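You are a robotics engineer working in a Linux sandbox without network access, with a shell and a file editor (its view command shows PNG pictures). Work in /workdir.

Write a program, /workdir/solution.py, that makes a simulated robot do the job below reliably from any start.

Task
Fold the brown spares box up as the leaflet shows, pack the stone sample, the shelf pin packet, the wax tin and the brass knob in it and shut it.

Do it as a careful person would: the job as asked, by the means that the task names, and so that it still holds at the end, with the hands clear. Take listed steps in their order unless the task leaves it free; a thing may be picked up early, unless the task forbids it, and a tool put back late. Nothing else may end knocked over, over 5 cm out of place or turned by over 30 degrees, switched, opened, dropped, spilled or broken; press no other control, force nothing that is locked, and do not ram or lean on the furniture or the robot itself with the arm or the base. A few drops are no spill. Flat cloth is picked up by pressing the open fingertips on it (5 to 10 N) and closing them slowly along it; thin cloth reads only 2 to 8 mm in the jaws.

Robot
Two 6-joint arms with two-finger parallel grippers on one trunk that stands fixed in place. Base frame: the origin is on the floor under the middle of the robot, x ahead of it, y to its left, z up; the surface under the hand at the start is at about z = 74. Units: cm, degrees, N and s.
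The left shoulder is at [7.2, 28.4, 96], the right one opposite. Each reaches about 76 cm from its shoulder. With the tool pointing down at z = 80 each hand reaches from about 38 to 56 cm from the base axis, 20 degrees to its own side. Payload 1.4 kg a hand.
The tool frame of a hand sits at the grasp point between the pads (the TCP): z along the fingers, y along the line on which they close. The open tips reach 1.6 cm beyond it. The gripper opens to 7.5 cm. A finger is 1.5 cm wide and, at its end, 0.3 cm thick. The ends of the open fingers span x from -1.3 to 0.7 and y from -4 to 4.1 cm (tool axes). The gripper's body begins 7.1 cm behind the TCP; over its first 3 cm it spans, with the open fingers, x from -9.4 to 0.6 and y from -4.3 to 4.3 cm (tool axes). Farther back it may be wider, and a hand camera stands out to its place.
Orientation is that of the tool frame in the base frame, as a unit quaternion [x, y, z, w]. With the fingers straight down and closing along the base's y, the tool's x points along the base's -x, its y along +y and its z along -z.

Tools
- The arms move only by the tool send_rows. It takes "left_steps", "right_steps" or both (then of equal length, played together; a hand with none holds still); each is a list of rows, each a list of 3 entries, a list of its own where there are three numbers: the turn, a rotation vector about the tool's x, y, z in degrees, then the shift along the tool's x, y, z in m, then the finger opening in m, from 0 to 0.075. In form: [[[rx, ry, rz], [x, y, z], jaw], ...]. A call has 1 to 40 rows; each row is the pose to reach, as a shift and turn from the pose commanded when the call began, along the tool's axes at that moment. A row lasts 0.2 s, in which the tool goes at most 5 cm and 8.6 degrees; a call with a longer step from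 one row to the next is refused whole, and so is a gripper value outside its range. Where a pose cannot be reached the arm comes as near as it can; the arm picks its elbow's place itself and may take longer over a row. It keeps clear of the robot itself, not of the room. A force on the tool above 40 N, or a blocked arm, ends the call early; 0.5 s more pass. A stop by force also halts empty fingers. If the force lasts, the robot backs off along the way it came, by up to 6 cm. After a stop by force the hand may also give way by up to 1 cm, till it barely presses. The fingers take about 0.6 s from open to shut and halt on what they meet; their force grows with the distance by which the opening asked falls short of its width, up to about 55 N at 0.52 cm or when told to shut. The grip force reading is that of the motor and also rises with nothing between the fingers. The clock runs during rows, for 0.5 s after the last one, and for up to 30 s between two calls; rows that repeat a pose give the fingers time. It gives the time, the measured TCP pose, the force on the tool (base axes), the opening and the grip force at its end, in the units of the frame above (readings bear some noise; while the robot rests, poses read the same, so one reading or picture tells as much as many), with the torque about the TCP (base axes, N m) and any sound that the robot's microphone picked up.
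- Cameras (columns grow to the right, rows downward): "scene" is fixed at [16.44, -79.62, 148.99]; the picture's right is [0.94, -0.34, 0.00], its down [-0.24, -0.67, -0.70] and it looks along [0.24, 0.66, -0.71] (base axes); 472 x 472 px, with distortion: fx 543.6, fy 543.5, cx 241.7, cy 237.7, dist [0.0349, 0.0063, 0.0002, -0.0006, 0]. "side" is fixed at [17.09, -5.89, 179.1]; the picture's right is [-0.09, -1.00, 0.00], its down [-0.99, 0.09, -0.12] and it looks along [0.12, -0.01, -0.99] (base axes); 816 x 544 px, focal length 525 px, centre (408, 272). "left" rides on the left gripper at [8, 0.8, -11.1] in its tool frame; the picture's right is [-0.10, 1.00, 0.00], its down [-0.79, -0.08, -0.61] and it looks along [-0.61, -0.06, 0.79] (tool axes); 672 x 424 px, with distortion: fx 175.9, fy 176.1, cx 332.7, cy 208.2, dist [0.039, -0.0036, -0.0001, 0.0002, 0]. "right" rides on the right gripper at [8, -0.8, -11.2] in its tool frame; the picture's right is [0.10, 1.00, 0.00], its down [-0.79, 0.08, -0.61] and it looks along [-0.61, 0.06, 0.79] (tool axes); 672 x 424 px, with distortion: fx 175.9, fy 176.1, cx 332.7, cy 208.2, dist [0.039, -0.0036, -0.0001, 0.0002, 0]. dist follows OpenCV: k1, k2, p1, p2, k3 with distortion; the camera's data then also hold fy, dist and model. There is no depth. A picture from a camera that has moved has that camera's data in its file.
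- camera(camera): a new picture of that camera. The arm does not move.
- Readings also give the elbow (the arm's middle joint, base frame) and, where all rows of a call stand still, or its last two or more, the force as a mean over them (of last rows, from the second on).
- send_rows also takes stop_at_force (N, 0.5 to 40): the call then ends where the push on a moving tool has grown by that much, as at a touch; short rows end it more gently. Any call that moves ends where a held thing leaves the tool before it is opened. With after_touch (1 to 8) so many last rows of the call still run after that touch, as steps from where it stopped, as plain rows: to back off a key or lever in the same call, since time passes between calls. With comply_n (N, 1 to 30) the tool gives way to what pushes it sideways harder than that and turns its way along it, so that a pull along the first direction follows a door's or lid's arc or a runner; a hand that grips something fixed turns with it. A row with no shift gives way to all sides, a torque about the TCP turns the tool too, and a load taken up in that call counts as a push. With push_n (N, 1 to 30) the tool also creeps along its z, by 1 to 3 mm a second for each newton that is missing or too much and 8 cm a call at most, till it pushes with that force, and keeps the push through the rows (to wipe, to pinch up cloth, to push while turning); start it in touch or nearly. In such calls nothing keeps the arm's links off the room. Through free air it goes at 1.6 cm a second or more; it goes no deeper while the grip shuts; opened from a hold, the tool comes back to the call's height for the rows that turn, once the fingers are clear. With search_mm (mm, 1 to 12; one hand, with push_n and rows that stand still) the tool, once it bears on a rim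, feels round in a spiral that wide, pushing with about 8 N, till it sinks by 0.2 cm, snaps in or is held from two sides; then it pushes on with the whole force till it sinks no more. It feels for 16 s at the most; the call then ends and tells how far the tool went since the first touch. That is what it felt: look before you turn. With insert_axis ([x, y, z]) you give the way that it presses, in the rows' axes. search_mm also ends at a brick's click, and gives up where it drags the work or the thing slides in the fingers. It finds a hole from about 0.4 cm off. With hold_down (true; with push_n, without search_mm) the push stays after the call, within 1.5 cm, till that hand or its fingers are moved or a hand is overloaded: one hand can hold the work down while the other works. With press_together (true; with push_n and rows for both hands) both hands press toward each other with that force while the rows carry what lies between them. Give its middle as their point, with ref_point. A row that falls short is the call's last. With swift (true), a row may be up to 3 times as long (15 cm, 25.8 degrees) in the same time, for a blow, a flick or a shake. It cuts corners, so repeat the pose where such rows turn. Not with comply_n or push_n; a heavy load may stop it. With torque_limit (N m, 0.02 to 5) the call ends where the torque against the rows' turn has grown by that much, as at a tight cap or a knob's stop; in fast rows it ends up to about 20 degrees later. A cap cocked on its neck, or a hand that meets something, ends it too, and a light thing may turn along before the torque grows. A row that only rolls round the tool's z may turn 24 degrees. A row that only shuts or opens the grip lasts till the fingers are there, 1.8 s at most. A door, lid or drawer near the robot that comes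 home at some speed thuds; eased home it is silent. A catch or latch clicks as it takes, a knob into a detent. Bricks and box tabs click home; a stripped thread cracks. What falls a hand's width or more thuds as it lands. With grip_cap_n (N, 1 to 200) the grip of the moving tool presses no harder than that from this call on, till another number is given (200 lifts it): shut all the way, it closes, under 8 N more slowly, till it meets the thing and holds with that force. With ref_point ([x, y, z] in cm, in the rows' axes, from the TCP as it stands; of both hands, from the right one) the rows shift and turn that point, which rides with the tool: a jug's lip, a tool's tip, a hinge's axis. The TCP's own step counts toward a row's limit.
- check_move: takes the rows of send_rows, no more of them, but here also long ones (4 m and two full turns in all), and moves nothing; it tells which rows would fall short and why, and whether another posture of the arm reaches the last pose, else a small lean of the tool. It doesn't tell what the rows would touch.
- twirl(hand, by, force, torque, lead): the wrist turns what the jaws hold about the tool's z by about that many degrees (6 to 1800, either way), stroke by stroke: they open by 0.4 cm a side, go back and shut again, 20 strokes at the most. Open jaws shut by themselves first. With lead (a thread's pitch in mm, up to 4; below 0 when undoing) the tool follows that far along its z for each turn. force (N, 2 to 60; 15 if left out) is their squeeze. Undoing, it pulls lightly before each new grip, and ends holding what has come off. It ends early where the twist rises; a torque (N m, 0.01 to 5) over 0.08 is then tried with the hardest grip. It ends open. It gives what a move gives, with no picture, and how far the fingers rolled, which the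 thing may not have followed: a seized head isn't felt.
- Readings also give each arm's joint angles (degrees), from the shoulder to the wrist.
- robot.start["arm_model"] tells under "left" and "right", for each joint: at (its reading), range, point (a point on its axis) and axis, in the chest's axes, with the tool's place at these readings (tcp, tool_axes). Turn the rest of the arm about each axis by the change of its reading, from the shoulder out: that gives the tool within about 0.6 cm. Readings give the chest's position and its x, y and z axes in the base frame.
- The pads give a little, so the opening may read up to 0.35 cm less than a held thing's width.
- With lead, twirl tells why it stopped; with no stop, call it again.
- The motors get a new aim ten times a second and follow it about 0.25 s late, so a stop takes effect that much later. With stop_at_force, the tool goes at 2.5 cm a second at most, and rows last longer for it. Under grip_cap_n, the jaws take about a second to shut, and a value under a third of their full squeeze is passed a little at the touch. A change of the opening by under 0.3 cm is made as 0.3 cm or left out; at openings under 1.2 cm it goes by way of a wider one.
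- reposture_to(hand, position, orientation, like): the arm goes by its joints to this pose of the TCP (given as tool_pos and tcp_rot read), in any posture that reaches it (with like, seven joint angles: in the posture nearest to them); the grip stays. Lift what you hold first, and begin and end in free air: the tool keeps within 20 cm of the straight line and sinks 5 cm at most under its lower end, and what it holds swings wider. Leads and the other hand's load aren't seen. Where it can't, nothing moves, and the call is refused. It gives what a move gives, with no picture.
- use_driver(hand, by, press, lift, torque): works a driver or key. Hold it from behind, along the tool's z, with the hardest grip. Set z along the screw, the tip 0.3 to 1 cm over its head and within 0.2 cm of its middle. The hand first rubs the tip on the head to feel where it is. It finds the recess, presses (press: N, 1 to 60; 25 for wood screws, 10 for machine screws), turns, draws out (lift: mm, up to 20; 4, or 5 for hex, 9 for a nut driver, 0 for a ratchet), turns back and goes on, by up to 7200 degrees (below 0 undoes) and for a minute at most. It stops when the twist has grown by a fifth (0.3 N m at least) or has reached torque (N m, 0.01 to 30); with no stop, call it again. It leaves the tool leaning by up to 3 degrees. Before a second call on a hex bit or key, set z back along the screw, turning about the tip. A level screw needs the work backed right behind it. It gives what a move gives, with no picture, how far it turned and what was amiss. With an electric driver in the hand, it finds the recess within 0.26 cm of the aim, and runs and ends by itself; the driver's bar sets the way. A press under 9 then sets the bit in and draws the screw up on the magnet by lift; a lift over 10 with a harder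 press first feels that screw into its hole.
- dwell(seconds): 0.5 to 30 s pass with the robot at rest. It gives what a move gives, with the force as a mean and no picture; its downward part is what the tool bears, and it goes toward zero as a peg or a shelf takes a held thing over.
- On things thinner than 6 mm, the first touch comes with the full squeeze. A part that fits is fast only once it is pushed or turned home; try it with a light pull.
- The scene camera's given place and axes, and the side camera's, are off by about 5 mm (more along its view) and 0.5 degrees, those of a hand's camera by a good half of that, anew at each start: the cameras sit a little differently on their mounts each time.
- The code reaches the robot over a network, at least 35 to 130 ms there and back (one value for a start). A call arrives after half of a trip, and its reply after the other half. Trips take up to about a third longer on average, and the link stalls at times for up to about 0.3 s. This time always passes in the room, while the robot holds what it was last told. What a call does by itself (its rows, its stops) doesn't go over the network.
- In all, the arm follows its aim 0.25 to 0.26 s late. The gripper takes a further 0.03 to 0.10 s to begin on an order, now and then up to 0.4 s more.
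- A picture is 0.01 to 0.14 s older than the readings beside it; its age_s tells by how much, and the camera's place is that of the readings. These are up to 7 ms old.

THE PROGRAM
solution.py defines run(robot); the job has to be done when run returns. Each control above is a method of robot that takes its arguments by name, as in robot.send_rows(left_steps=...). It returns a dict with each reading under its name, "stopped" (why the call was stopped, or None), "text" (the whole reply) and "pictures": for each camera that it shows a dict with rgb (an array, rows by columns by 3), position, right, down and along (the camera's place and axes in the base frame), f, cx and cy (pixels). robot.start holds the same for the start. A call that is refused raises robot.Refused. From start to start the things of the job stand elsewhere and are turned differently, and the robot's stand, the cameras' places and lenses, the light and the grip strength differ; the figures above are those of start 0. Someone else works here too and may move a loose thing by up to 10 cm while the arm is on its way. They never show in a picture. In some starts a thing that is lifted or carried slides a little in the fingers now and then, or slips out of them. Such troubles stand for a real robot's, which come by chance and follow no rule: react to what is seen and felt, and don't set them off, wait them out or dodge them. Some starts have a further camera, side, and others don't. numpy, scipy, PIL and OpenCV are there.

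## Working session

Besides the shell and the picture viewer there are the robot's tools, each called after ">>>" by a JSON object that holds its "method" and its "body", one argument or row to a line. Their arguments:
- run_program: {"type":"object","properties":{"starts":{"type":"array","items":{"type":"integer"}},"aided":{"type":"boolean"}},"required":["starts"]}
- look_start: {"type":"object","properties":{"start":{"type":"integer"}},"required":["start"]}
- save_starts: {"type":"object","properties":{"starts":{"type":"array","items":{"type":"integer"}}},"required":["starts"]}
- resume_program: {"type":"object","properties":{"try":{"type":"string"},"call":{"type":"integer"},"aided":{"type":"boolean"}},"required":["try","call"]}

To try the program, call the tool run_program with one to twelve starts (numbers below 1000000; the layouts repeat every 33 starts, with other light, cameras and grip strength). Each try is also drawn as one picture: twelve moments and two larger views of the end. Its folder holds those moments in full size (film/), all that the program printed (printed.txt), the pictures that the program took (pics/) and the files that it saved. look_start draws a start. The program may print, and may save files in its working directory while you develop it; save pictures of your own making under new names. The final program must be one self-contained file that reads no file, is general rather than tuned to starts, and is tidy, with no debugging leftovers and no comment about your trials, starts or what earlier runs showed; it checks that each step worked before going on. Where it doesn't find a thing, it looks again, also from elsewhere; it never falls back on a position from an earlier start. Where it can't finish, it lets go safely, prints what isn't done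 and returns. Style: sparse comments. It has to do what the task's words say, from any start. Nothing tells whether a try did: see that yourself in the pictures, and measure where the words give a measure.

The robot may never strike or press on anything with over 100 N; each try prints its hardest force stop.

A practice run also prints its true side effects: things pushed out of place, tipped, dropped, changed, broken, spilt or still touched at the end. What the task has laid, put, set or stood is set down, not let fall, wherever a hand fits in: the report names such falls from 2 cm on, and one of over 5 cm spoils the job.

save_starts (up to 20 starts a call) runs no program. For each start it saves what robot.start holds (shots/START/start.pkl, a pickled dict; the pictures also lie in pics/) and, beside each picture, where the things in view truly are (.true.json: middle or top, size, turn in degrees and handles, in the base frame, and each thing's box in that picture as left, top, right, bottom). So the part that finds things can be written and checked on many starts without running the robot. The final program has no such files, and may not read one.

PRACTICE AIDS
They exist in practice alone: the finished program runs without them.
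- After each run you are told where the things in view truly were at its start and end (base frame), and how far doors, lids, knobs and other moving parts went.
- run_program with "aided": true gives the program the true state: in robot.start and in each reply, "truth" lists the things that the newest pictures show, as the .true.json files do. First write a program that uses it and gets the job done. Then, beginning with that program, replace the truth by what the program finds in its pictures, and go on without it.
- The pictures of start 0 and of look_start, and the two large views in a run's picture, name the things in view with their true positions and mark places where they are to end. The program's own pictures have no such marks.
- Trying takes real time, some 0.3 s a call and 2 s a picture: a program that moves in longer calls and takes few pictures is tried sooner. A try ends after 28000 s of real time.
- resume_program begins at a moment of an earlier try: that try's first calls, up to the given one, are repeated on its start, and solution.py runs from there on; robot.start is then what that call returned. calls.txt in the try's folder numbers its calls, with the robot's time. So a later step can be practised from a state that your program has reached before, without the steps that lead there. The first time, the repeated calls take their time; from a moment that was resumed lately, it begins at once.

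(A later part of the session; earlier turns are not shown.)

>>> {"method": "resume_program", "body": {
  "try": "024_start23",
  "call": 87,
  "aided": true
}}

```text
start 23: the program ran to its end; ended at 281 s after 34 calls; force stops 0; side effects: none; picture: runs/028_start23/film.png
truly, at the start (base frame, cm): brown spares box middle [39.1, 3.3, 74.1], turned -87.0 degrees; stone sample middle [30.2, 27.3, 74.9], turned 141.0 degrees; brown spares box inside top [39.2, 3.3, 74.2], turned -87.0 degrees; shelf pin packet middle [42.7, 30.9, 74.9], turned -20.0 degrees; wax tin middle [51.6, -18.9, 74.9], turned -76.0 degrees; brass knob middle [42.5, -22.5, 75.0], turned 91.0 degrees; brown spares box left side middle [38.5, 16.0, 74.1], turned to 0.0 degrees (shut 90.0, open 0.0); brown spares box left front ear middle [28.9, 15.5, 74.1], turned to -0.0 degrees (shut 90.0, open 0.0); brown spares box left back ear middle [48.0, 16.4, 74.1], turned to 0.0 degrees (shut 90.0, open 0.0); brown spares box front wall middle [29.5, 2.9, 74.1], turned to -0.0 degrees (shut 90.0, open 0.0); brown spares box wall top middle [26.7, 2.7, 74.1], turned to -0.0 degrees (shut 90.0, open 0.0); brown spares box back wall middle [48.7, 3.7, 74.1], turned to -0.0 degrees (shut 90.0, open 0.0); brown spares box inner wall middle [23.9, 2.6, 74.1], turned to -0.0 degrees (shut 90.0, open 0.0); brown spares box left lid wing middle [57.7, 15.9, 74.1], turned to 0.0 degrees (shut 90.0, open 0.0); brown spares box lid middle [57.9, 4.1, 74.1], turned to 0.0 degrees (shut 90.0, open 0.0); brown spares box right side middle [39.7, -9.4, 74.1], turned to 0.0 degrees (shut 90.0, open 0.0)
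truly, at the end (base frame, cm): brown spares box middle [39.4, 3.5, 74.1], turned -90.0 degrees; stone sample middle [30.2, 27.3, 74.9], turned 141.0 degrees; brown spares box inside top [39.5, 3.5, 74.2], turned -90.0 degrees; shelf pin packet middle [42.7, 30.9, 74.9], turned -20.0 degrees; wax tin middle [51.6, -18.9, 74.9], turned -76.0 degrees; brass knob middle [42.5, -22.5, 75.0], turned 91.0 degrees; brown spares box inner wall middle [31.0, 3.5, 79.7], turned to 71.3 degrees (shut 90.0, open 0.0); brown spares box right side middle [39.4, -6.9, 76.7], turned to 83.8 degrees (shut 90.0, open 0.0); brown spares box wall top middle [28.8, 3.5, 78.1], turned to 31.4 degrees (shut 90.0, open 0.0); brown spares box left front ear middle [32.5, 10.8, 76.8], turned to 86.0 degrees (shut 90.0, open 0.0); brown spares box front wall middle [30.6, 3.5, 76.0], turned to 46.6 degrees (shut 90.0, open 0.0); brown spares box right back ear middle [46.4, -4.1, 77.0], turned to 83.9 degrees (shut 90.0, open 0.0); brown spares box right front ear middle [32.5, -4.0, 77.0], turned to 86.7 degrees (shut 90.0, open 0.0); brown spares box left side middle [39.4, 13.7, 76.7], turned to 87.9 degrees (shut 90.0, open 0.0); brown spares box left back ear middle [46.4, 11.0, 76.8], turned to 84.2 degrees (shut 90.0, open 0.0); brown spares box back wall middle [49.0, 3.5, 74.1], turned to 0.0 degrees (shut 90.0, open 0.0)
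truly, parts that move: brown spares box left side turns from 90 (shut) to 0 (open) degrees: 0 at the start, 0 to 89.7 on the way, 87.9 at the end; brown spares box left front ear turns from 90 (shut) to 0 (open) degrees: -0 at the start, -10.9 to 149.1 on the way, 86 at the end; brown spares box left back ear turns from 90 (shut) to 0 (open) degrees: 0 at the start, -10.9 to 146.7 on the way, 84.2 at the end; brown spares box front wall turns from 90 (shut) to 0 (open) degrees: -0 at the start, -0 to 91 on the way, 46.6 at the end; brown spares box wall top turns from 90 (shut) to 0 (open) degrees: -0 at the start, -0 to 105.3 on the way, 31.4 at the end; brown spares box back wall turns from 90 (shut) to 0 (open) degrees: -0 at the start, -2.1 to 0.7 on the way, 0 at the end; brown spares box inner wall turns from 90 (shut) to 0 (open) degrees: -0 at the start, -0 to 126.2 on the way, 71.3 at the end; brown spares box left lid wing turns from 90 (shut) to 0 (open) degrees: 0 at the start, 0 to 0 on the way, -0 at the end
14 RS:85 RFE:87
fold l [-10.5   3.2   3. ] e [-0.3  0.2  0.8] 0.1 [-1  1  9] [39.7, 3.0] -91 0 | LS:85 LFE:86 FW:12 WT:105 IW:14 RS:85 RFE:87
free l [-10.4   2.4   9.7] e [ 0.3 -0.2 -0. ] 3.0 [-2  0 -2] [39.7, 3.0] -91 0 | LS:86 LFE:86 FW:26 WT:59 IW:3 RS:85 RFE:87
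STATE pre call 101
behind l [-10.    3.1   1.4] e [-0.1  0.1  0.1] 7.4 [1 1 2] [39.7, 3.0] -91 0 | LS:86 LFE:86 FW:26 WT:59 IW:3 RS:85 RFE:87
raised l [-4.3  3.   4.2] e [-0.6  0.   0.1] 7.4 [-5  1  2] [39.7, 3.0] -91 0 | LS:85 LFE:88 FW:77 WT:59 IW:3 RS:85 RFE:88
j7.4 p35 l [-4.9  3.4  5.7] e [-0.6  0.4 -0.9] 7.4 [ 1 -1 -2] [39.7, 3.0] -91 0 | LS:85 LFE:87 FW:72 WT:59 IW:3 RS:85 RFE:87
[]
j7.4 p35 l [-3.9  3.1  6.7] e [0.3 0.1 0.1] 7.4 [-2  0 -3] [39.7, 3.0] -91 3 | LS:85 LFE:92 FW:88 WT:59 IW:3 RS:88 RFE:89
[]
j4.6 p35 l [-6.5  3.2  5.2] e [-0.4  0.3 -0.3] 5.7 [-3  3  4] [40.2, 2.9] -93 1 | LS:85 LFE:86 FW:58 WT:89 IW:10 RS:87 RFE:87
[]
j4.4 p18 l [-5.   3.3  5.1] e [0.2 0.3 0.4] 5.7 [-4  2  0] [40.2, 2.9] -93 2 | LS:87 LFE:102 FW:75 WT:88 IW:11 RS:88 RFE:95
[]
NEAR left [-4.25  2.14  4.24] 2.3
j4.2 p4 l [-4.5  3.3  4.3] e [0.6 0.2 0.6] 5.6 [-3  5  7] [40.2, 2.8] -93 2 | LS:89 LFE:93 FW:84 WT:67 IW:36 RS:89 RFE:107
[]
NEAR left [-4.6   2.13  3.54] 2.1
NEAR left [-4.94  2.01  2.85] 2.1
j3.5 p0 l [-4.7  3.4  3.4] e [0.6 0.4 0.6] 5.0 [-2  5 15] [40.2, 2.8] -93 0 | LS:88 LFE:90 FW:88 IW:108 RS:89 RFE:104
[]
NEAR left [-5.38  1.86  2.31] 2.1
NEAR left [-5.81  1.72  1.78] 2.0
j2.7 p0 l [-5.   3.1  2.4] e [0.7 0.1 0.2] 4.8 [ 0  6 22] [40.2, 2.8] -93 0 | LS:88 LFE:89 FW:86 IW:112 RS:89 RFE:99
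[]
NEAR left [-6.18  1.7   1.6 ] 2.3
j1.6 p0 l [-5.2  3.1  2. ] e [1.1 0.1 0.2] 4.7 [ 3  7 19] [40.2, 2.8] -93 0 | LS:88 LFE:89 FW:84 IW:117 RS:90 RFE:94
[]
j0.8 p0 l [-5.2  3.2  1.8] e [ 1.2 -0.1  0.2] 4.6 [ 4  4 13] [40.0, 2.7] -92 0 | LS:89 LFE:89 FW:84 WT:5 IW:118 RS:91 RFE:93
[]
pinch l [-5.9  2.7  1.6] e [ 0.8 -0.3 -0. ] 4.4 [ 6  3 10] [39.4, 2.5] -90 0 | LS:90 LFE:89 FW:84 WT:6 IW:120 RS:91 RFE:92
[]
STATE pinched call 116
open l [-5.8  2.6  2. ] e [ 0.9 -0.4  0.4] 4.1 [1 0 0] [39.4, 2.5] -90 2 | LS:90 LFE:89 FW:86 WT:3 IW:126 RS:90 RFE:89
STOP stopped in row 3 (left hand): the held thing left the tool; the commanded pose is now the measured one
free l [-6.7  3.   9.1] e [-0.   0.   0.1] 3.2 [ 1 -1 -2] [39.4, 3.5] -90 0 | LS:88 LFE:86 FW:47 WT:31 IW:71 RS:84 RFE:87
end r [  0.1 -10.4   9.2] e [0.2 0.3 0.3] 4.0 [ 1  1 -1] [39.4, 3.5] -90 0 | LS:88 LFE:86 FW:47 WT:31 IW:71 RS:84 RFE:87
STATE rolled call 121
```

```bash
cd /workdir; ls; ls dev; wc -l dev/*.py
```

```text
dev
last.sh
pics
runs
shots
show_true.py
solution.py
start0
v
__pycache__
aid.py
arm.py
base.py
cam.py
dry.py
exp.py
flatfit.py
kin.py
model.py
steps.py
t1.py
t2.py
t3.py
t4.py
t5.py
t6.py
t7.py
vw.py
   35 dev/aid.py
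  111 dev/arm.py
   68 dev/base.py
   28 dev/cam.py
   25 dev/dry.py
    4 dev/exp.py
   42 dev/flatfit.py
   45 dev/kin.py
   52 dev/model.py
   93 dev/steps.py
   24 dev/t1.py
   47 dev/t2.py
   19 dev/t3.py
   38 dev/t4.py
   10 dev/t5.py
   28 dev/t6.py
    9 dev/t7.py
   18 dev/vw.py
  696 total
```

```bash
cd /workdir/dev; cat base.py arm.py model.py
```

```text
import numpy as np, time, pickle, json, os
from kin import *
np.set_printoptions(precision=2,suppress=True,linewidth=170)
HANDS=('left','right')
def interp(A,B,f):
    return T(rv(f*logR(B[:3,:3]@A[:3,:3].T))@A[:3,:3],A[:3,3]+f*(B[:3,3]-A[:3,3]))
def dist(A,B):
    return np.linalg.norm(A[:3,3]-B[:3,3]),np.degrees(np.linalg.norm(logR(B[:3,:3]@A[:3,:3].T)))
class Bot:
    def __init__(s,robot):
        s.r=robot; s.last=robot.start; s.log=[]
        am=robot.start.get('arm_model') or pickle.load(open('/workdir/shots/5/start.pkl','rb'))['arm_model']
        s.kin={h:Kin(am[h],np.array(robot.start['chest position'])) for h in HANDS}
        s.cmd={h:s.meas(h) for h in HANDS}; s.jaw={h:round(robot.start[h+'_gripper_width'],1) for h in HANDS}
        s.n=0; s.truth={}; s.note(robot.start)
        ck=None
    def note(s,r):
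        if 'left_tool_pos' in r: s.last=r
        for t in r.get('truth',[]) or []: s.truth[t['name'].replace('brown spares box ','')]=t
        return r
    def meas(s,h): return T(Rot.from_quat(s.last[h+'_tcp_rot']).as_matrix(),s.last[h+'_tool_pos'])
    def q(s,h): return np.array(s.last[h+'_joint angles'])[IDX]
    def force(s,h): return np.array(s.last[h+'_force'])
    def repose(s,h,P):
        s.n+=1
        r=s.note(s.r.reposture_to(hand=h,position=P[:3,3].tolist(),orientation=Rot.from_matrix(P[:3,:3]).as_quat().tolist()))
        s.cmd[h]=P.copy(); return r
    def rows(s,paths,**kw):
        n=max(len(p) for p in paths.values())
        for a in range(0,n,40):
            arg={};end={}
            for h,p in paths.items():
                C=s.cmd[h]; rows=[]
                for i in range(a,min(n,a+40)):
                    P,j=p[min(i,len(p)-1)]; D=inv(C)@P
                    rows.append([np.degrees(logR(D[:3,:3])).tolist(),(D[:3,3]/100).tolist(),float(np.clip(j,0,7.5))/100])
                arg[h+'_steps']=rows; end[h]=(P,j)
            s.n+=1
            r=s.note(s.r.send_rows(**arg,**kw))
            for h,(P,j) in end.items(): s.cmd[h]=P.copy(); s.jaw[h]=j
            s.log.append(dict(n=s.n,cmd={h:s.cmd[h].copy() for h in HANDS},r={k:v for k,v in r.items() if k!='pictures'}))
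            if r['stopped']:
                print('STOP',r['stopped'])
                for h in paths: s.cmd[h]=s.meas(h)
                if 'left the tool' in r['stopped']:
                    k=a+int(r['stopped'].split('row ')[1].split()[0])-1
                    return s.rows({h:p[min(k,len(p)-1):] for h,p in paths.items()},**kw)
                break
        return r
    def path(s,h,pts,jaw=None,v=3.0,w=7.0,hold=0):
        out=[];A=s.cmd[h];j=s.jaw[h] if jaw is None else jaw
        for B in pts:
            d,a=dist(A,B); n=max(1,int(np.ceil(max(d/v,a/w))))
            out+=[(interp(A,B,(i+1)/n),j) for i in range(n)]; A=B
        return out+[(A,j)]*hold
    def go(s,h,*pts,jaw=None,v=3.0,w=7.0,hold=0,**kw):
        return s.rows({h:s.path(h,pts,jaw,v,w,hold)},**kw)
    def err(s,h,P=None):
        P=s.cmd[h] if P is None else P; M=s.meas(h)
        return M[:3,3]-P[:3,3],np.degrees(logR(M[:3,:3]@P[:3,:3].T))
    def pic(s,c,name=None):
        s.n+=1
        r=s.note(s.r.camera(camera=c)); p=r['pictures'][c]
        if name: pickle.dump(dict(p=p,cam=c,last={k:v for k,v in s.last.items() if k!='pictures'},truth=dict(s.truth)),open(name+'.pkl','wb'))
        return p
    def angles(s):
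        return ' '.join(f"{''.join(w[0] for w in n.split()).upper() if len(n.split())>1 else n}:{t['now']:.0f}" for n,t in s.truth.items() if 'now' in t)
    def save(s): pickle.dump(s.log,open('log.pkl','wb'))
from base import *
from flatfit import *
from scipy.optimize import least_squares
DOWN=Ry(180); TIP=T(None,[0,0,1.6]); SG={'left':1,'right':-1}
def other(h): return 'left' if h=='right' else 'right'
class Cal:
    """x: joint offsets (6), camera shift (3) and turn (3), base shift (3) and yaw."""
    def __init__(s,kin): s.kin=kin; s.x=np.zeros(16); s.obs=[]
    def base(s,x): o=s.kin.pt[0]; return T(None,o+x[12:15])@T(Rz(x[15]))@T(None,-o)
    def mount(s,x): return T(rv(np.radians(x[9:12])),x[6:9])
    def tool(s,q,M,x=None):
        x=s.x if x is None else x
        return s.base(x)@s.kin.fk(q+x[:6])@inv(s.kin.fk(q))@M
    def cam(s,q,M,Tc,x=None):
        x=s.x if x is None else x
        return s.tool(q,M,x)@inv(M)@Tc@s.mount(x)
    def fit(s):
        sd=np.r_[1,1,1,4,4,4,[.25]*3,[.3]*3,[1.5]*3,1]
        def res(x):
            r=[]
            for q,M,Tc,Tt in s.obs:
                P=s.cam(q,M,Tc,x); r+=[(P[:3,3]-Tt[:3,3])/.1,np.degrees(logR(P[:3,:3]@Tt[:3,:3].T))/.25]
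            return np.r_[np.concatenate(r),x/sd]
        o=least_squares(res,s.x); s.x=o.x; return o.fun[:-16].reshape(-1,6).std(0)
import functools
from scipy.spatial import cKDTree
@functools.lru_cache(None)
def grip_pts(jaw):
    P=[]
    for d in np.arange(0,7.01,0.5):
        lo=-min(9.4,0.6+0.85*d+max(0,d-4.5)*2.1)
        for x in np.linspace(lo,0.7,int((0.7-lo)/0.6)+2):
            for sg in (1,-1): P+=[[x,sg*jaw/2,-d],[x,sg*(jaw/2+0.3+0.26*d),-d]]
    n=len(P)
    P+=[[x,y,z] for x in np.linspace(-9.4,.7,9) for y in np.linspace(-4.3,4.3,7) for z in (-8,-10.5)]
    P+=[[-4.4+2.9*np.cos(a),2.9*np.sin(a),z] for a in np.arange(0,6.2,.6) for z in np.arange(-11,-21,-1.5)]
    P+=[[x,0,-14] for x in range(-1,8)]+[[x,y,z] for x,z in ((7,-14),(10,-14),(8.6,-12.4),(8.6,-15.4)) for y in (-2,0,2)]
    return np.array(P),n
LAG=np.array([.07,.2,.23,.7,.55,.65])
class Aid(Bot):
    ff=1
    def __init__(s,robot):
        Bot.__init__(s,robot); s.cal={h:Cal(s.kin[h]) for h in HANDS}; s.B=None; s.at={}; s.dirn={h:np.zeros(6) for h in HANDS}; s.off={h:np.zeros(3) for h in HANDS}; s.qc={h:s.q(h) for h in HANDS}
    def boxT(s):
        t=s.truth['brown spares box']; return T(Rz(t['yaw']+90),[*t['centre'][:2],74.0])
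    def upd(s):
        B=s.boxT()
        s.B=B
    def now(s,h): return s.cal[h].tool(s.q(h),s.meas(h))@TIP
    def tip(s,h): return (inv(s.B)@s.now(h))[:3,3]
    def calib(s,h,name=None):
        c=Cam(s.pic(h,name)); M=s.meas(h); q=s.q(h); C=s.cal[h]
        Tt,n,sd=fit_flat(c,s.boxT(),C.cam(q,M,c.T))
        if n>70: C.obs.append((q,M,c.T,Tt)); print('cal',h,n,C.fit()) if len(C.obs)>5 else C.fit()
    def solve(s,h,P,q):
        C=s.cal[h]; k=s.kin[h]; rng=k.rng; k.rng=rng+C.x[:6,None]+[1,-1]
        q,e=k.ik(inv(C.base(C.x))@P@inv(TIP),q+C.x[:6]); k.rng=rng
        return q-C.x[:6],e
    def plan(s,h,way,v,w,hold,js=2):
        A,ja=s.at.get(h,(s.now(h),s.jaw[h])); out=[]; q=qp=s.qc[h]
        for B,jb in way:
            jb=ja if jb is None else jb
            d,a=dist(A,B); n=max(1,int(np.ceil(max(d/v,a/w,abs(jb-ja)/js))))
            for i in range(n):
                P=interp(A,B,(i+1)/n); q,e=s.solve(h,P,q)
                if e>0.05: print('UNREACH',h,(inv(s.B)@P)[:3,3],q,e); raise SystemExit
                W=grip_pts(jb)[0]@P[:3,:3].T+P[:3,3]
                if ((W[:,0]<16)&(W[:,2]<91)&(W[:,2]>83)).any(): print('PLATFORM',h,(inv(s.B)@P)[:3,3],W[:,0].min())
                if W[:,2].min()<73.3: print('TABLE',h,(inv(s.B)@P)[:3,3],W[:,2].min())
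                o=other(h); Po,jo=s.at.get(o,(s.now(o),s.jaw[o]))
                gap=cKDTree(grip_pts(jo)[0]@Po[:3,:3].T+Po[:3,3]).query(W)[0].min()
                if gap<2.5: print('NEAR',h,(inv(s.B)@P)[:3,3],round(gap,1))
                dq=q-qp; qp=q; s.dirn[h]=np.clip(s.dirn[h]+dq/0.15,-1,1)
                out.append((s.kin[h].fk(q+s.ff*LAG*s.dirn[h]),ja+(jb-ja)*(i+1)/n))
            A,ja=B,jb
        s.at[h]=(A,ja); s.qc[h]=q
        return out+out[-1:]*hold
    def mv(s,h,*way,v=3,w=6,hold=0,js=2,**kw):
        """way: (R, tip point[, jaw]) in the box frame"""
        s.want=s.B@T(way[-1][0],way[-1][1])
        way=[(T(None,s.off[h])@s.B@T(x[0],x[1]),x[2] if len(x)>2 else None) for x in way]
        r=s.rows({h:s.plan(h,way,v,w,hold,js)},**kw)
        e=np.linalg.norm(s.err(h)[0])
        if e>3: print('BIGERR',h,s.err(h)[0],[l for l in r['text'].split('\n') if not l.startswith(('left_','right_','chest','t:')) and 'allow' not in l])
        if 'out of reach' in r['text'] or r['stopped']: print('ABORT',[l for l in r['text'].split('\n') if 'reach' in l]); s.pic('scene','abort'); raise SystemExit
        return r
    def trim(s,h,gain=1.0,lim=2.0):
        o=s.off[h]+gain*(s.want-s.now(h))[:3,3]; s.off[h]=o*min(1,lim/np.linalg.norm(o))
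    def sync(s,h,P):
        s.repose(h,P); s.qc[h]=s.q(h); s.at.pop(h,None)
    def F(s,h): return (s.B[:3,:3].T@s.force(h)).round()
    def A(s): return ' '.join(a for a in s.angles().split() if abs(int(a.split(':')[1]))>2 and a.split(':')[0] not in s.hide)
    hide=()
    def rep(s,h,tag=''):
        t=s.truth['brown spares box']; snd=[l for l in s.last['text'].split('\n') if 'sound' in l or 'click' in l or 'heard' in l]
        print(tag,h[0],s.tip(h).round(1),'e',(s.B[:3,:3].T@(s.now(h)-s.want)[:3,3]).round(1),round(s.last[h+'_gripper_width'],1),s.F(h).astype(int),t['centre'][:2],int(t['yaw']),t['tilt'],'|',s.A(),*snd)
    def wait(s,t): s.n+=1; s.note(s.r.dwell(seconds=t))
    KEYS=('off','cmd','jaw','cal','B','n','at','qc','truth')
    def state(s,name): pickle.dump({k:getattr(s,k) for k in s.KEYS},open(name+'.st','wb')); print('STATE',name,'call',s.n)
    def restore(s,run,name):
        import glob
        s.__dict__.update(pickle.load(open(glob.glob(f'/workdir/runs/{run:03d}_*')[0]+f'/{name}.st','rb')))
        s.kin={h:s.cal[h].kin for h in HANDS}; s.note(s.r.start)
def ang(b,n): return b.truth.get(n,{}).get('now',np.nan)
def ori(h,roll=0,pitch=0,yaw=0):
    """roll: wrist leans to the hand's own side; pitch: wrist leans to the robot; yaw: body swings inward"""
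    g=SG[h]; return Rx(-g*roll)@Ry(-pitch)@Rz(-g*yaw)@DOWN
def finger(h,R,p,jaw,which):
    """waypoint putting the inner face's tip of the finger on the hand's own side (which=1) or the far side (-1) at p"""
    return (R,np.array(p,float)-R@[0,which*SG[h]*jaw/2,0],jaw)
cs=lambda a:np.cos(np.radians(a)); sn=lambda a:np.sin(np.radians(a))
import numpy as np
from kin import *
# box frame: origin under the floor's middle, X from the front wall to the lid, Y across (+Y = 'L'), Z up
TH=0.16
def mir(p): return [(x,-y) for x,y in p][::-1]
def sym(p): return list(p)+mir(p)
_side=[(-6.75,10.1),(6.75,10.1),(6.75,15.3),(-6.75,15.3)]
_fe=[(-6.75,10.4),(-6.75,15.15),(-10.7,15.15),(-12.6,14.2),(-12.6,10.4)]
_be=[(6.75,10.4),(12.45,10.4),(12.45,14.2),(10.55,15.15),(6.75,15.15)]
_wing=[(12.7,9.75),(24.85,9.75),(23.2,14.2),(17.6,14.2),(15.9,13.35),(14.4,12.35),(13.3,11.25),(12.85,10.5)]
# name: parent, outline, hinge point, hinge axis
PANELS={
 'floor':(None,sym([(6.95,10.1),(-6.95,10.1)]),None,None),
 'sL':('floor',_side,(0,10.1),(1,0)),
 'sR':('floor',mir(_side),(0,-10.1),(-1,0)),
 'feL':('sL',_fe,(-6.75,12),(0,1)),
 'feR':('sR',mir(_fe),(-6.75,-12),(0,1)),
 'beL':('sL',_be,(6.75,12),(0,-1)),
 'beR':('sR',mir(_be),(6.75,-12),(0,-1)),
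 'front':('floor',sym([(-6.95,10.1),(-12.2,10.1)]),(-6.95,0),(0,1)),
 'top':('front',sym([(-12.2,9.9),(-12.7,9.9)]),(-12.2,0),(0,1)),
 'inner':('top',sym([(-12.7,9.9),(-17.7,9.6)]),(-12.7,0),(0,1)),
 'back':('floor',sym([(12.2,10.1),(6.95,10.1)]),(6.95,0),(0,-1)),
 'lid':('back',sym([(25.4,9.75),(12.2,9.75)]),(12.2,0),(0,-1)),
 'wL':('lid',_wing,(18,9.75),(1,0)),
 'wR':('lid',mir(_wing),(18,-9.75),(-1,0)),
 'flap':('lid',sym([(29.85,8.1),(25.4,9.25)]),(25.4,0),(0,-1)),
}
def frames(ang):
    F={}
    for n,(par,_,pt,ax) in PANELS.items():
        if par is None: F[n]=np.eye(4); continue
        R=rv(np.radians(ang.get(n,0))*np.array([*ax,0.])); p=np.array([*pt,TH/2])
        F[n]=F[par]@T(R,p-R@p)
    return F
def on_hinge(a,b):
    for n,(par,poly,pt,ax) in PANELS.items():
        if par is None: continue
        nrm=np.array([ax[1],-ax[0]])
        if abs((a-pt)@nrm)<0.02 and abs((b-pt)@nrm)<0.02:
            t=np.array(poly)@ax; m=(a+b)/2@ax
            if t.min()<m<t.max(): return n
def edge_points(step=0.7):
    out=[]
    for n,(par,poly,_,_) in PANELS.items():
        P=np.array(poly,float)
        for a,b in zip(P,np.roll(P,-1,0)):
            L=np.linalg.norm(b-a); d=(b-a)/L; k=max(1,int(L/step))
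            for i in range(k):
                p=a+(b-a)*(i+.5)/k
                out.append((n,p,np.array([d[1],-d[0]]),on_hinge(p-.01*d,p+.01*d)))
    return out
```

```bash
cd /workdir/dev; cat steps.py exp.py
```

```text
from arm import *
NAME={'left':'left','right':'right'}
def calibrate(b):
    b.upd()
    for h in HANDS: b.sync(h,T(DOWN,[30,SG[h]*24,96]))
    for h in HANDS:
        g=SG[h]
        for R,p in ((ori(h,10,0,0),(-6,12,16)),(ori(h,45,-10,0),(-4,12,8)),(ori(h,20,10,45),(0,4,12)),(ori(h,0,0,90),(-4,0,10)),(ori(h,0,10,0),(3,2,10)),(ori(h,30,0,-20),(-5,8,10))):
            b.mv(h,(R,np.array(p)*[1,g,1],7.5),hold=1); b.calib(h)
        b.mv(h,(ori(h),(-5,g*22,14),0))
def hold(b,h,R,p,z=-0.6):
    b.mv(h,(R,(*p,9),0)); b.mv(h,(R,(*p,1)),(R,(*p,z)),v=2)
def release(b,h,up=10):
    P=inv(b.B)@b.at[h][0]; b.mv(h,(P[:3,:3],[*P[:2,3],up]))
def side(b,h,top=152):
    g=SG[h]; R=ori(h,55); o=other(h); n=h+' side'
    hold(b,o,ori(o,15),(0,-g*3),-0.8); b.upd()
    f=lambda y,z,R=R:finger(h,R,(0,g*y,z),4,1)
    arc=lambda r,a0,a1:[f(10.1+r*cs(a),r*sn(a)) for a in np.linspace(a0,a1,int(abs(a1-a0)/8)+2)]
    b.mv(h,f(16.3,6),f(16.1,1)); b.mv(h,f(16,-0.25),f(14.2,-0.25),v=1); b.rep(h,'edge')
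    b.mv(h,*arc(4.5,8,65),v=1); b.rep(h,'lift'); b.upd()
    b.mv(h,f(16.5,4.5),f(17,0.6),f(14,0.6),*arc(4,15,top),hold=1); b.wait(6); b.rep(h,'over')
    b.mv(h,*arc(4,130,60),f(16,9)); b.rep(h,'rest')
    release(b,o)
LR={'left':'L','right':'R'}
def grasp(z,wide,p):
    z=np.array(z,float); z/=np.linalg.norm(z); x=-np.array(wide,float); x-=z*(x@z); x/=np.linalg.norm(x)
    return T(np.c_[x,np.cross(z,x),z],p)
def on(panel,G,jaw=None,back=0,**ang):
    P=frames(ang)[panel]@G@T(None,[0,0,-back]); return (P[:3,:3],P[:3,3],jaw)
def grab_side(b,h,x=-1,s=87):
    g=SG[h]; n='s'+LR[h]; G=grasp((0,-g,0),(1,0,0),(x,g*12.8,.08)); a={n:s}
    b.mv(h,on(n,G,4,7,**a)); b.mv(h,on(n,G,4,**a),on(n,G,0,**a),hold=3,v=2,grip_cap_n=20); b.rep(h,'grab')
def let_go(b,h,jaw=3,up=7):
    P=inv(b.B)@b.at[h][0]; Q=P@T(None,[0,0,-up]); b.mv(h,(P[:3,:3],P[:3,3],jaw),(P[:3,:3],P[:3,3],jaw),(Q[:3,:3],Q[:3,3],jaw))
def ear(b,h,e,a0,top,wait):
    g=SG[h]; n=('fe' if e<0 else 'be')+LR[h]; G=grasp((0,-g,0),(e,0,0),(e*9.4,g*13.3,.08))
    f=lambda a,j=None,back=0:on(n,G,j,back,**{n:a,'s'+LR[h]:87})
    if e<0:
        R,p,_=f(90,4,8); b.mv(h,(R,p,4))
    R=f(a0)[0]; b.mv(h,(R,f(-8,0,6)[1],6)); b.mv(h,(R,f(-8)[1],6),(R,f(a0)[1],3),f(a0,0),hold=3,v=2,grip_cap_n=20); b.rep(h,'grip')
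    b.mv(h,*[f(a) for a in np.linspace(a0,top,int((top-a0)/6.5)+2)[1:]],w=7); b.rep(h,'top'); b.wait(wait)
    b.mv(h,*[f(a) for a in np.linspace(top,.58*top,11)[1:]],w=7); let_go(b,h,2.5); b.rep(h,'rest')
def about(R,p): p=np.array(p,float); return T(R,p-R@p)
def side_pose(h,x,s,D=np.eye(4),pitch=0,jaw=0,back=0):
    g=SG[h]; n='s'+LR[h]; P=D@frames({n:s})[n]@grasp((sn(pitch),-g*cs(pitch),0),(1,0,0),(x,g*12.6,.08))@T(None,[0,0,-back]); return (P[:3,:3],P[:3,3],jaw)
def tool_pitch(b,h): z=(inv(b.B)@b.now(h))[:3,2]; return round(np.degrees(np.arctan2(z[0],-z[2])),1)
def front(b,o,top=55):
    f=lambda a=0,**k:side_pose(o,0,85,T(None,[a/8,0,min(a/25,1)])@about(Ry(-a),(-6.95,0,0)),-12,**k)
    b.mv(o,f(jaw=4,back=7)); b.mv(o,f(jaw=4),f(),hold=3,v=2,grip_cap_n=200); b.upd()
    b.mv(o,*[f(a) for a in np.linspace(5,top,11)]); b.wait(4); b.rep(o,'tip')
    b.mv(o,*[f(a) for a in np.linspace(top,3,11)]); b.mv(o,f(3,jaw=3),hold=2); b.upd()
    b.mv(o,side_pose(o,0,85,jaw=3),side_pose(o,0,85),hold=3,grip_cap_n=40); b.mv(o,side_pose(o,0,85,back=-.6)); b.upd(); b.rep(o,'held')
    b.state('front')
def xz(h,x,z,jaw,which,pitch=0,y=3,roll=18):
    """which: +1 far finger's tip at (x,z), -1 near finger's"""
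    return (Ry(-pitch)@ori(h,roll,0,90),np.array([x,SG[h]*y,z])-which*jaw/2*np.array([cs(pitch),0,sn(pitch)]),jaw)
def precrease(b,h):
    g=SG[h]; b.hide=('LBE','RBE')
    near=lambda x,z,j=7.4:xz(h,x,z,j,-1)
    b.mv(h,(near(0,0)[0],(-10,g*12,13),7.4),near(-18.3,9),near(-18.3,2.3)); b.rep(h,'behind')
    up=lambda a:near(-6.95-10.6*cs(a),10.7*sn(a)-np.interp(a,[20,62],[1.4,3.0]))
    b.mv(h,*[up(a) for a in range(22,95,8)],v=1.5); b.rep(h,'up')
    f=lambda fw,lean,j=0,r=2.3,D=5.25:xz(h,-6.95-D*cs(fw)+r*sn(lean),.1+D*sn(fw)+r*cs(lean),j,0,-lean)
    b.mv(h,near(-6.6,7.65,0),js=1.0,hold=2,grip_cap_n=200); b.rep(h,'pinch')
    for fw,lean in ((100,15),(100,30),(80,32),(55,36),(30,40),(4,42)):
        b.mv(h,f(fw,lean,D=4.8),v=1); b.rep(h,f'{fw} {lean}')
    b.wait(3); b.rep(h,'fold'); b.pic(h,'p1')
    b.mv(h,f(15,25),f(25,10),f(25,10,3),hold=1); b.mv(h,f(25,10,3,7.5)); b.upd(); b.rep(h,'free'); b.pic(h,'p2')
def roll(b,h):
    g=SG[h]; o=other(h); b.hide=('LBE','RBE')
    far=lambda x,z,xo,p=0:xz(h,x,z,float(np.clip((x-xo)/cs(p),0,7.4)),1,p)
    b.mv(h,far(-13.8,10,0),hold=2); b.mv(h,far(-13.8,6.3,0)); b.rep(h,'behind')
    b.mv(h,*[far(-6.95-8*cs(a),8*sn(a),-9) for a in range(52,114,10)],v=1,js=.8); b.upd(); b.rep(h,'raised')
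    b.mv(o,side_pose(o,0,89,back=-.6)); b.upd()
    for a,xo,c in ((65,-9,-7.2),(80,-9,-7.3),(95,-8.8,-7.3),(110,-7.8,-7.1),(125,-7.3,-6.9),(140,-7.1,-6.7),(160,-7,-6.6)):
        b.trim(h,.5,1.2); b.mv(h,far(c+4*sn(a),5.4+4*cs(a),xo),v=1,js=.5); b.upd(); b.rep(h,f'b{a}')
        if a in (95,125): b.pic(h,f'f{a}')
    b.mv(h,xz(h,-6.7,1.6,0,1),hold=3,grip_cap_n=30); b.rep(h,'pinch'); print([l for l in b.last['text'].split('\n') if not l.startswith(('left','right','chest'))])
    b.off[h]*=0; let_go(b,h,3,9); b.rep(h,'free')
def hold_side(b,o,s=88):
    b.mv(o,side_pose(o,0,s,jaw=4,back=7)); b.mv(o,side_pose(o,0,s,jaw=4),side_pose(o,0,s),hold=3,v=2,grip_cap_n=40); b.mv(o,side_pose(o,0,s,back=-.6)); b.upd(); b.rep(o,'held')
def say(b): print([l for l in b.last['text'].split('\n') if not l.startswith(('left','right','chest','t:'))])
def roll2(b,h):
    g=SG[h]; b.hide=('LBE','RBE')
    near=lambda x,z,j=7.4,p=0:xz(h,x,z,j,-1,p)
    b.mv(h,near(-13.6,10.5),hold=2); b.mv(h,near(-13.6,1.3)); b.rep(h,'behind')
    b.mv(h,*[near(-7.05-5.3*cs(a),max(1.3,5.3*sn(a)-1.2)) for a in range(30,88,8)],v=1); b.upd(); b.rep(h,'raised')
    for x,z,j,p in ((-7.3,4.4,7.4,35),(-7.3,4.4,7.4,35),(-7.4,4.2,4.6,35),(-7.3,4,4.4,18),(-7.2,3.6,4.2,4),(-7.1,2.8,3.5,0),(-7.05,2.2,2.7,0),(-7.05,1.8,1.6,0),(-7.05,1.6,.8,0)):
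        b.trim(h,.8,1.6); b.mv(h,near(x,z,j,p),v=1,js=.5,grip_cap_n=30); b.upd(); b.rep(h,f'j{j} p{p}'); say(b)
        if j in (4.6,3.5): b.pic(h,f'f{int(j)}')
    b.mv(h,xz(h,-6.7,1.6,0,1),hold=3); b.rep(h,'pinch'); say(b); b.state('pinched')
    b.off[h]*=0; P=xz(h,-6.7,1.6,3,0); b.mv(h,P,hold=2); b.rep(h,'open'); b.mv(h,xz(h,-6.7,9,3,0)); b.rep(h,'free'); b.pic(h,'f5')
from steps import *
def run(robot):
    b=Aid(robot); b.restore(24,'front'); b.upd()
    precrease(b,'left'); b.state('pre'); roll2(b,'left'); let_go(b,'right',4); b.rep('right','end'); b.state('rolled')
```

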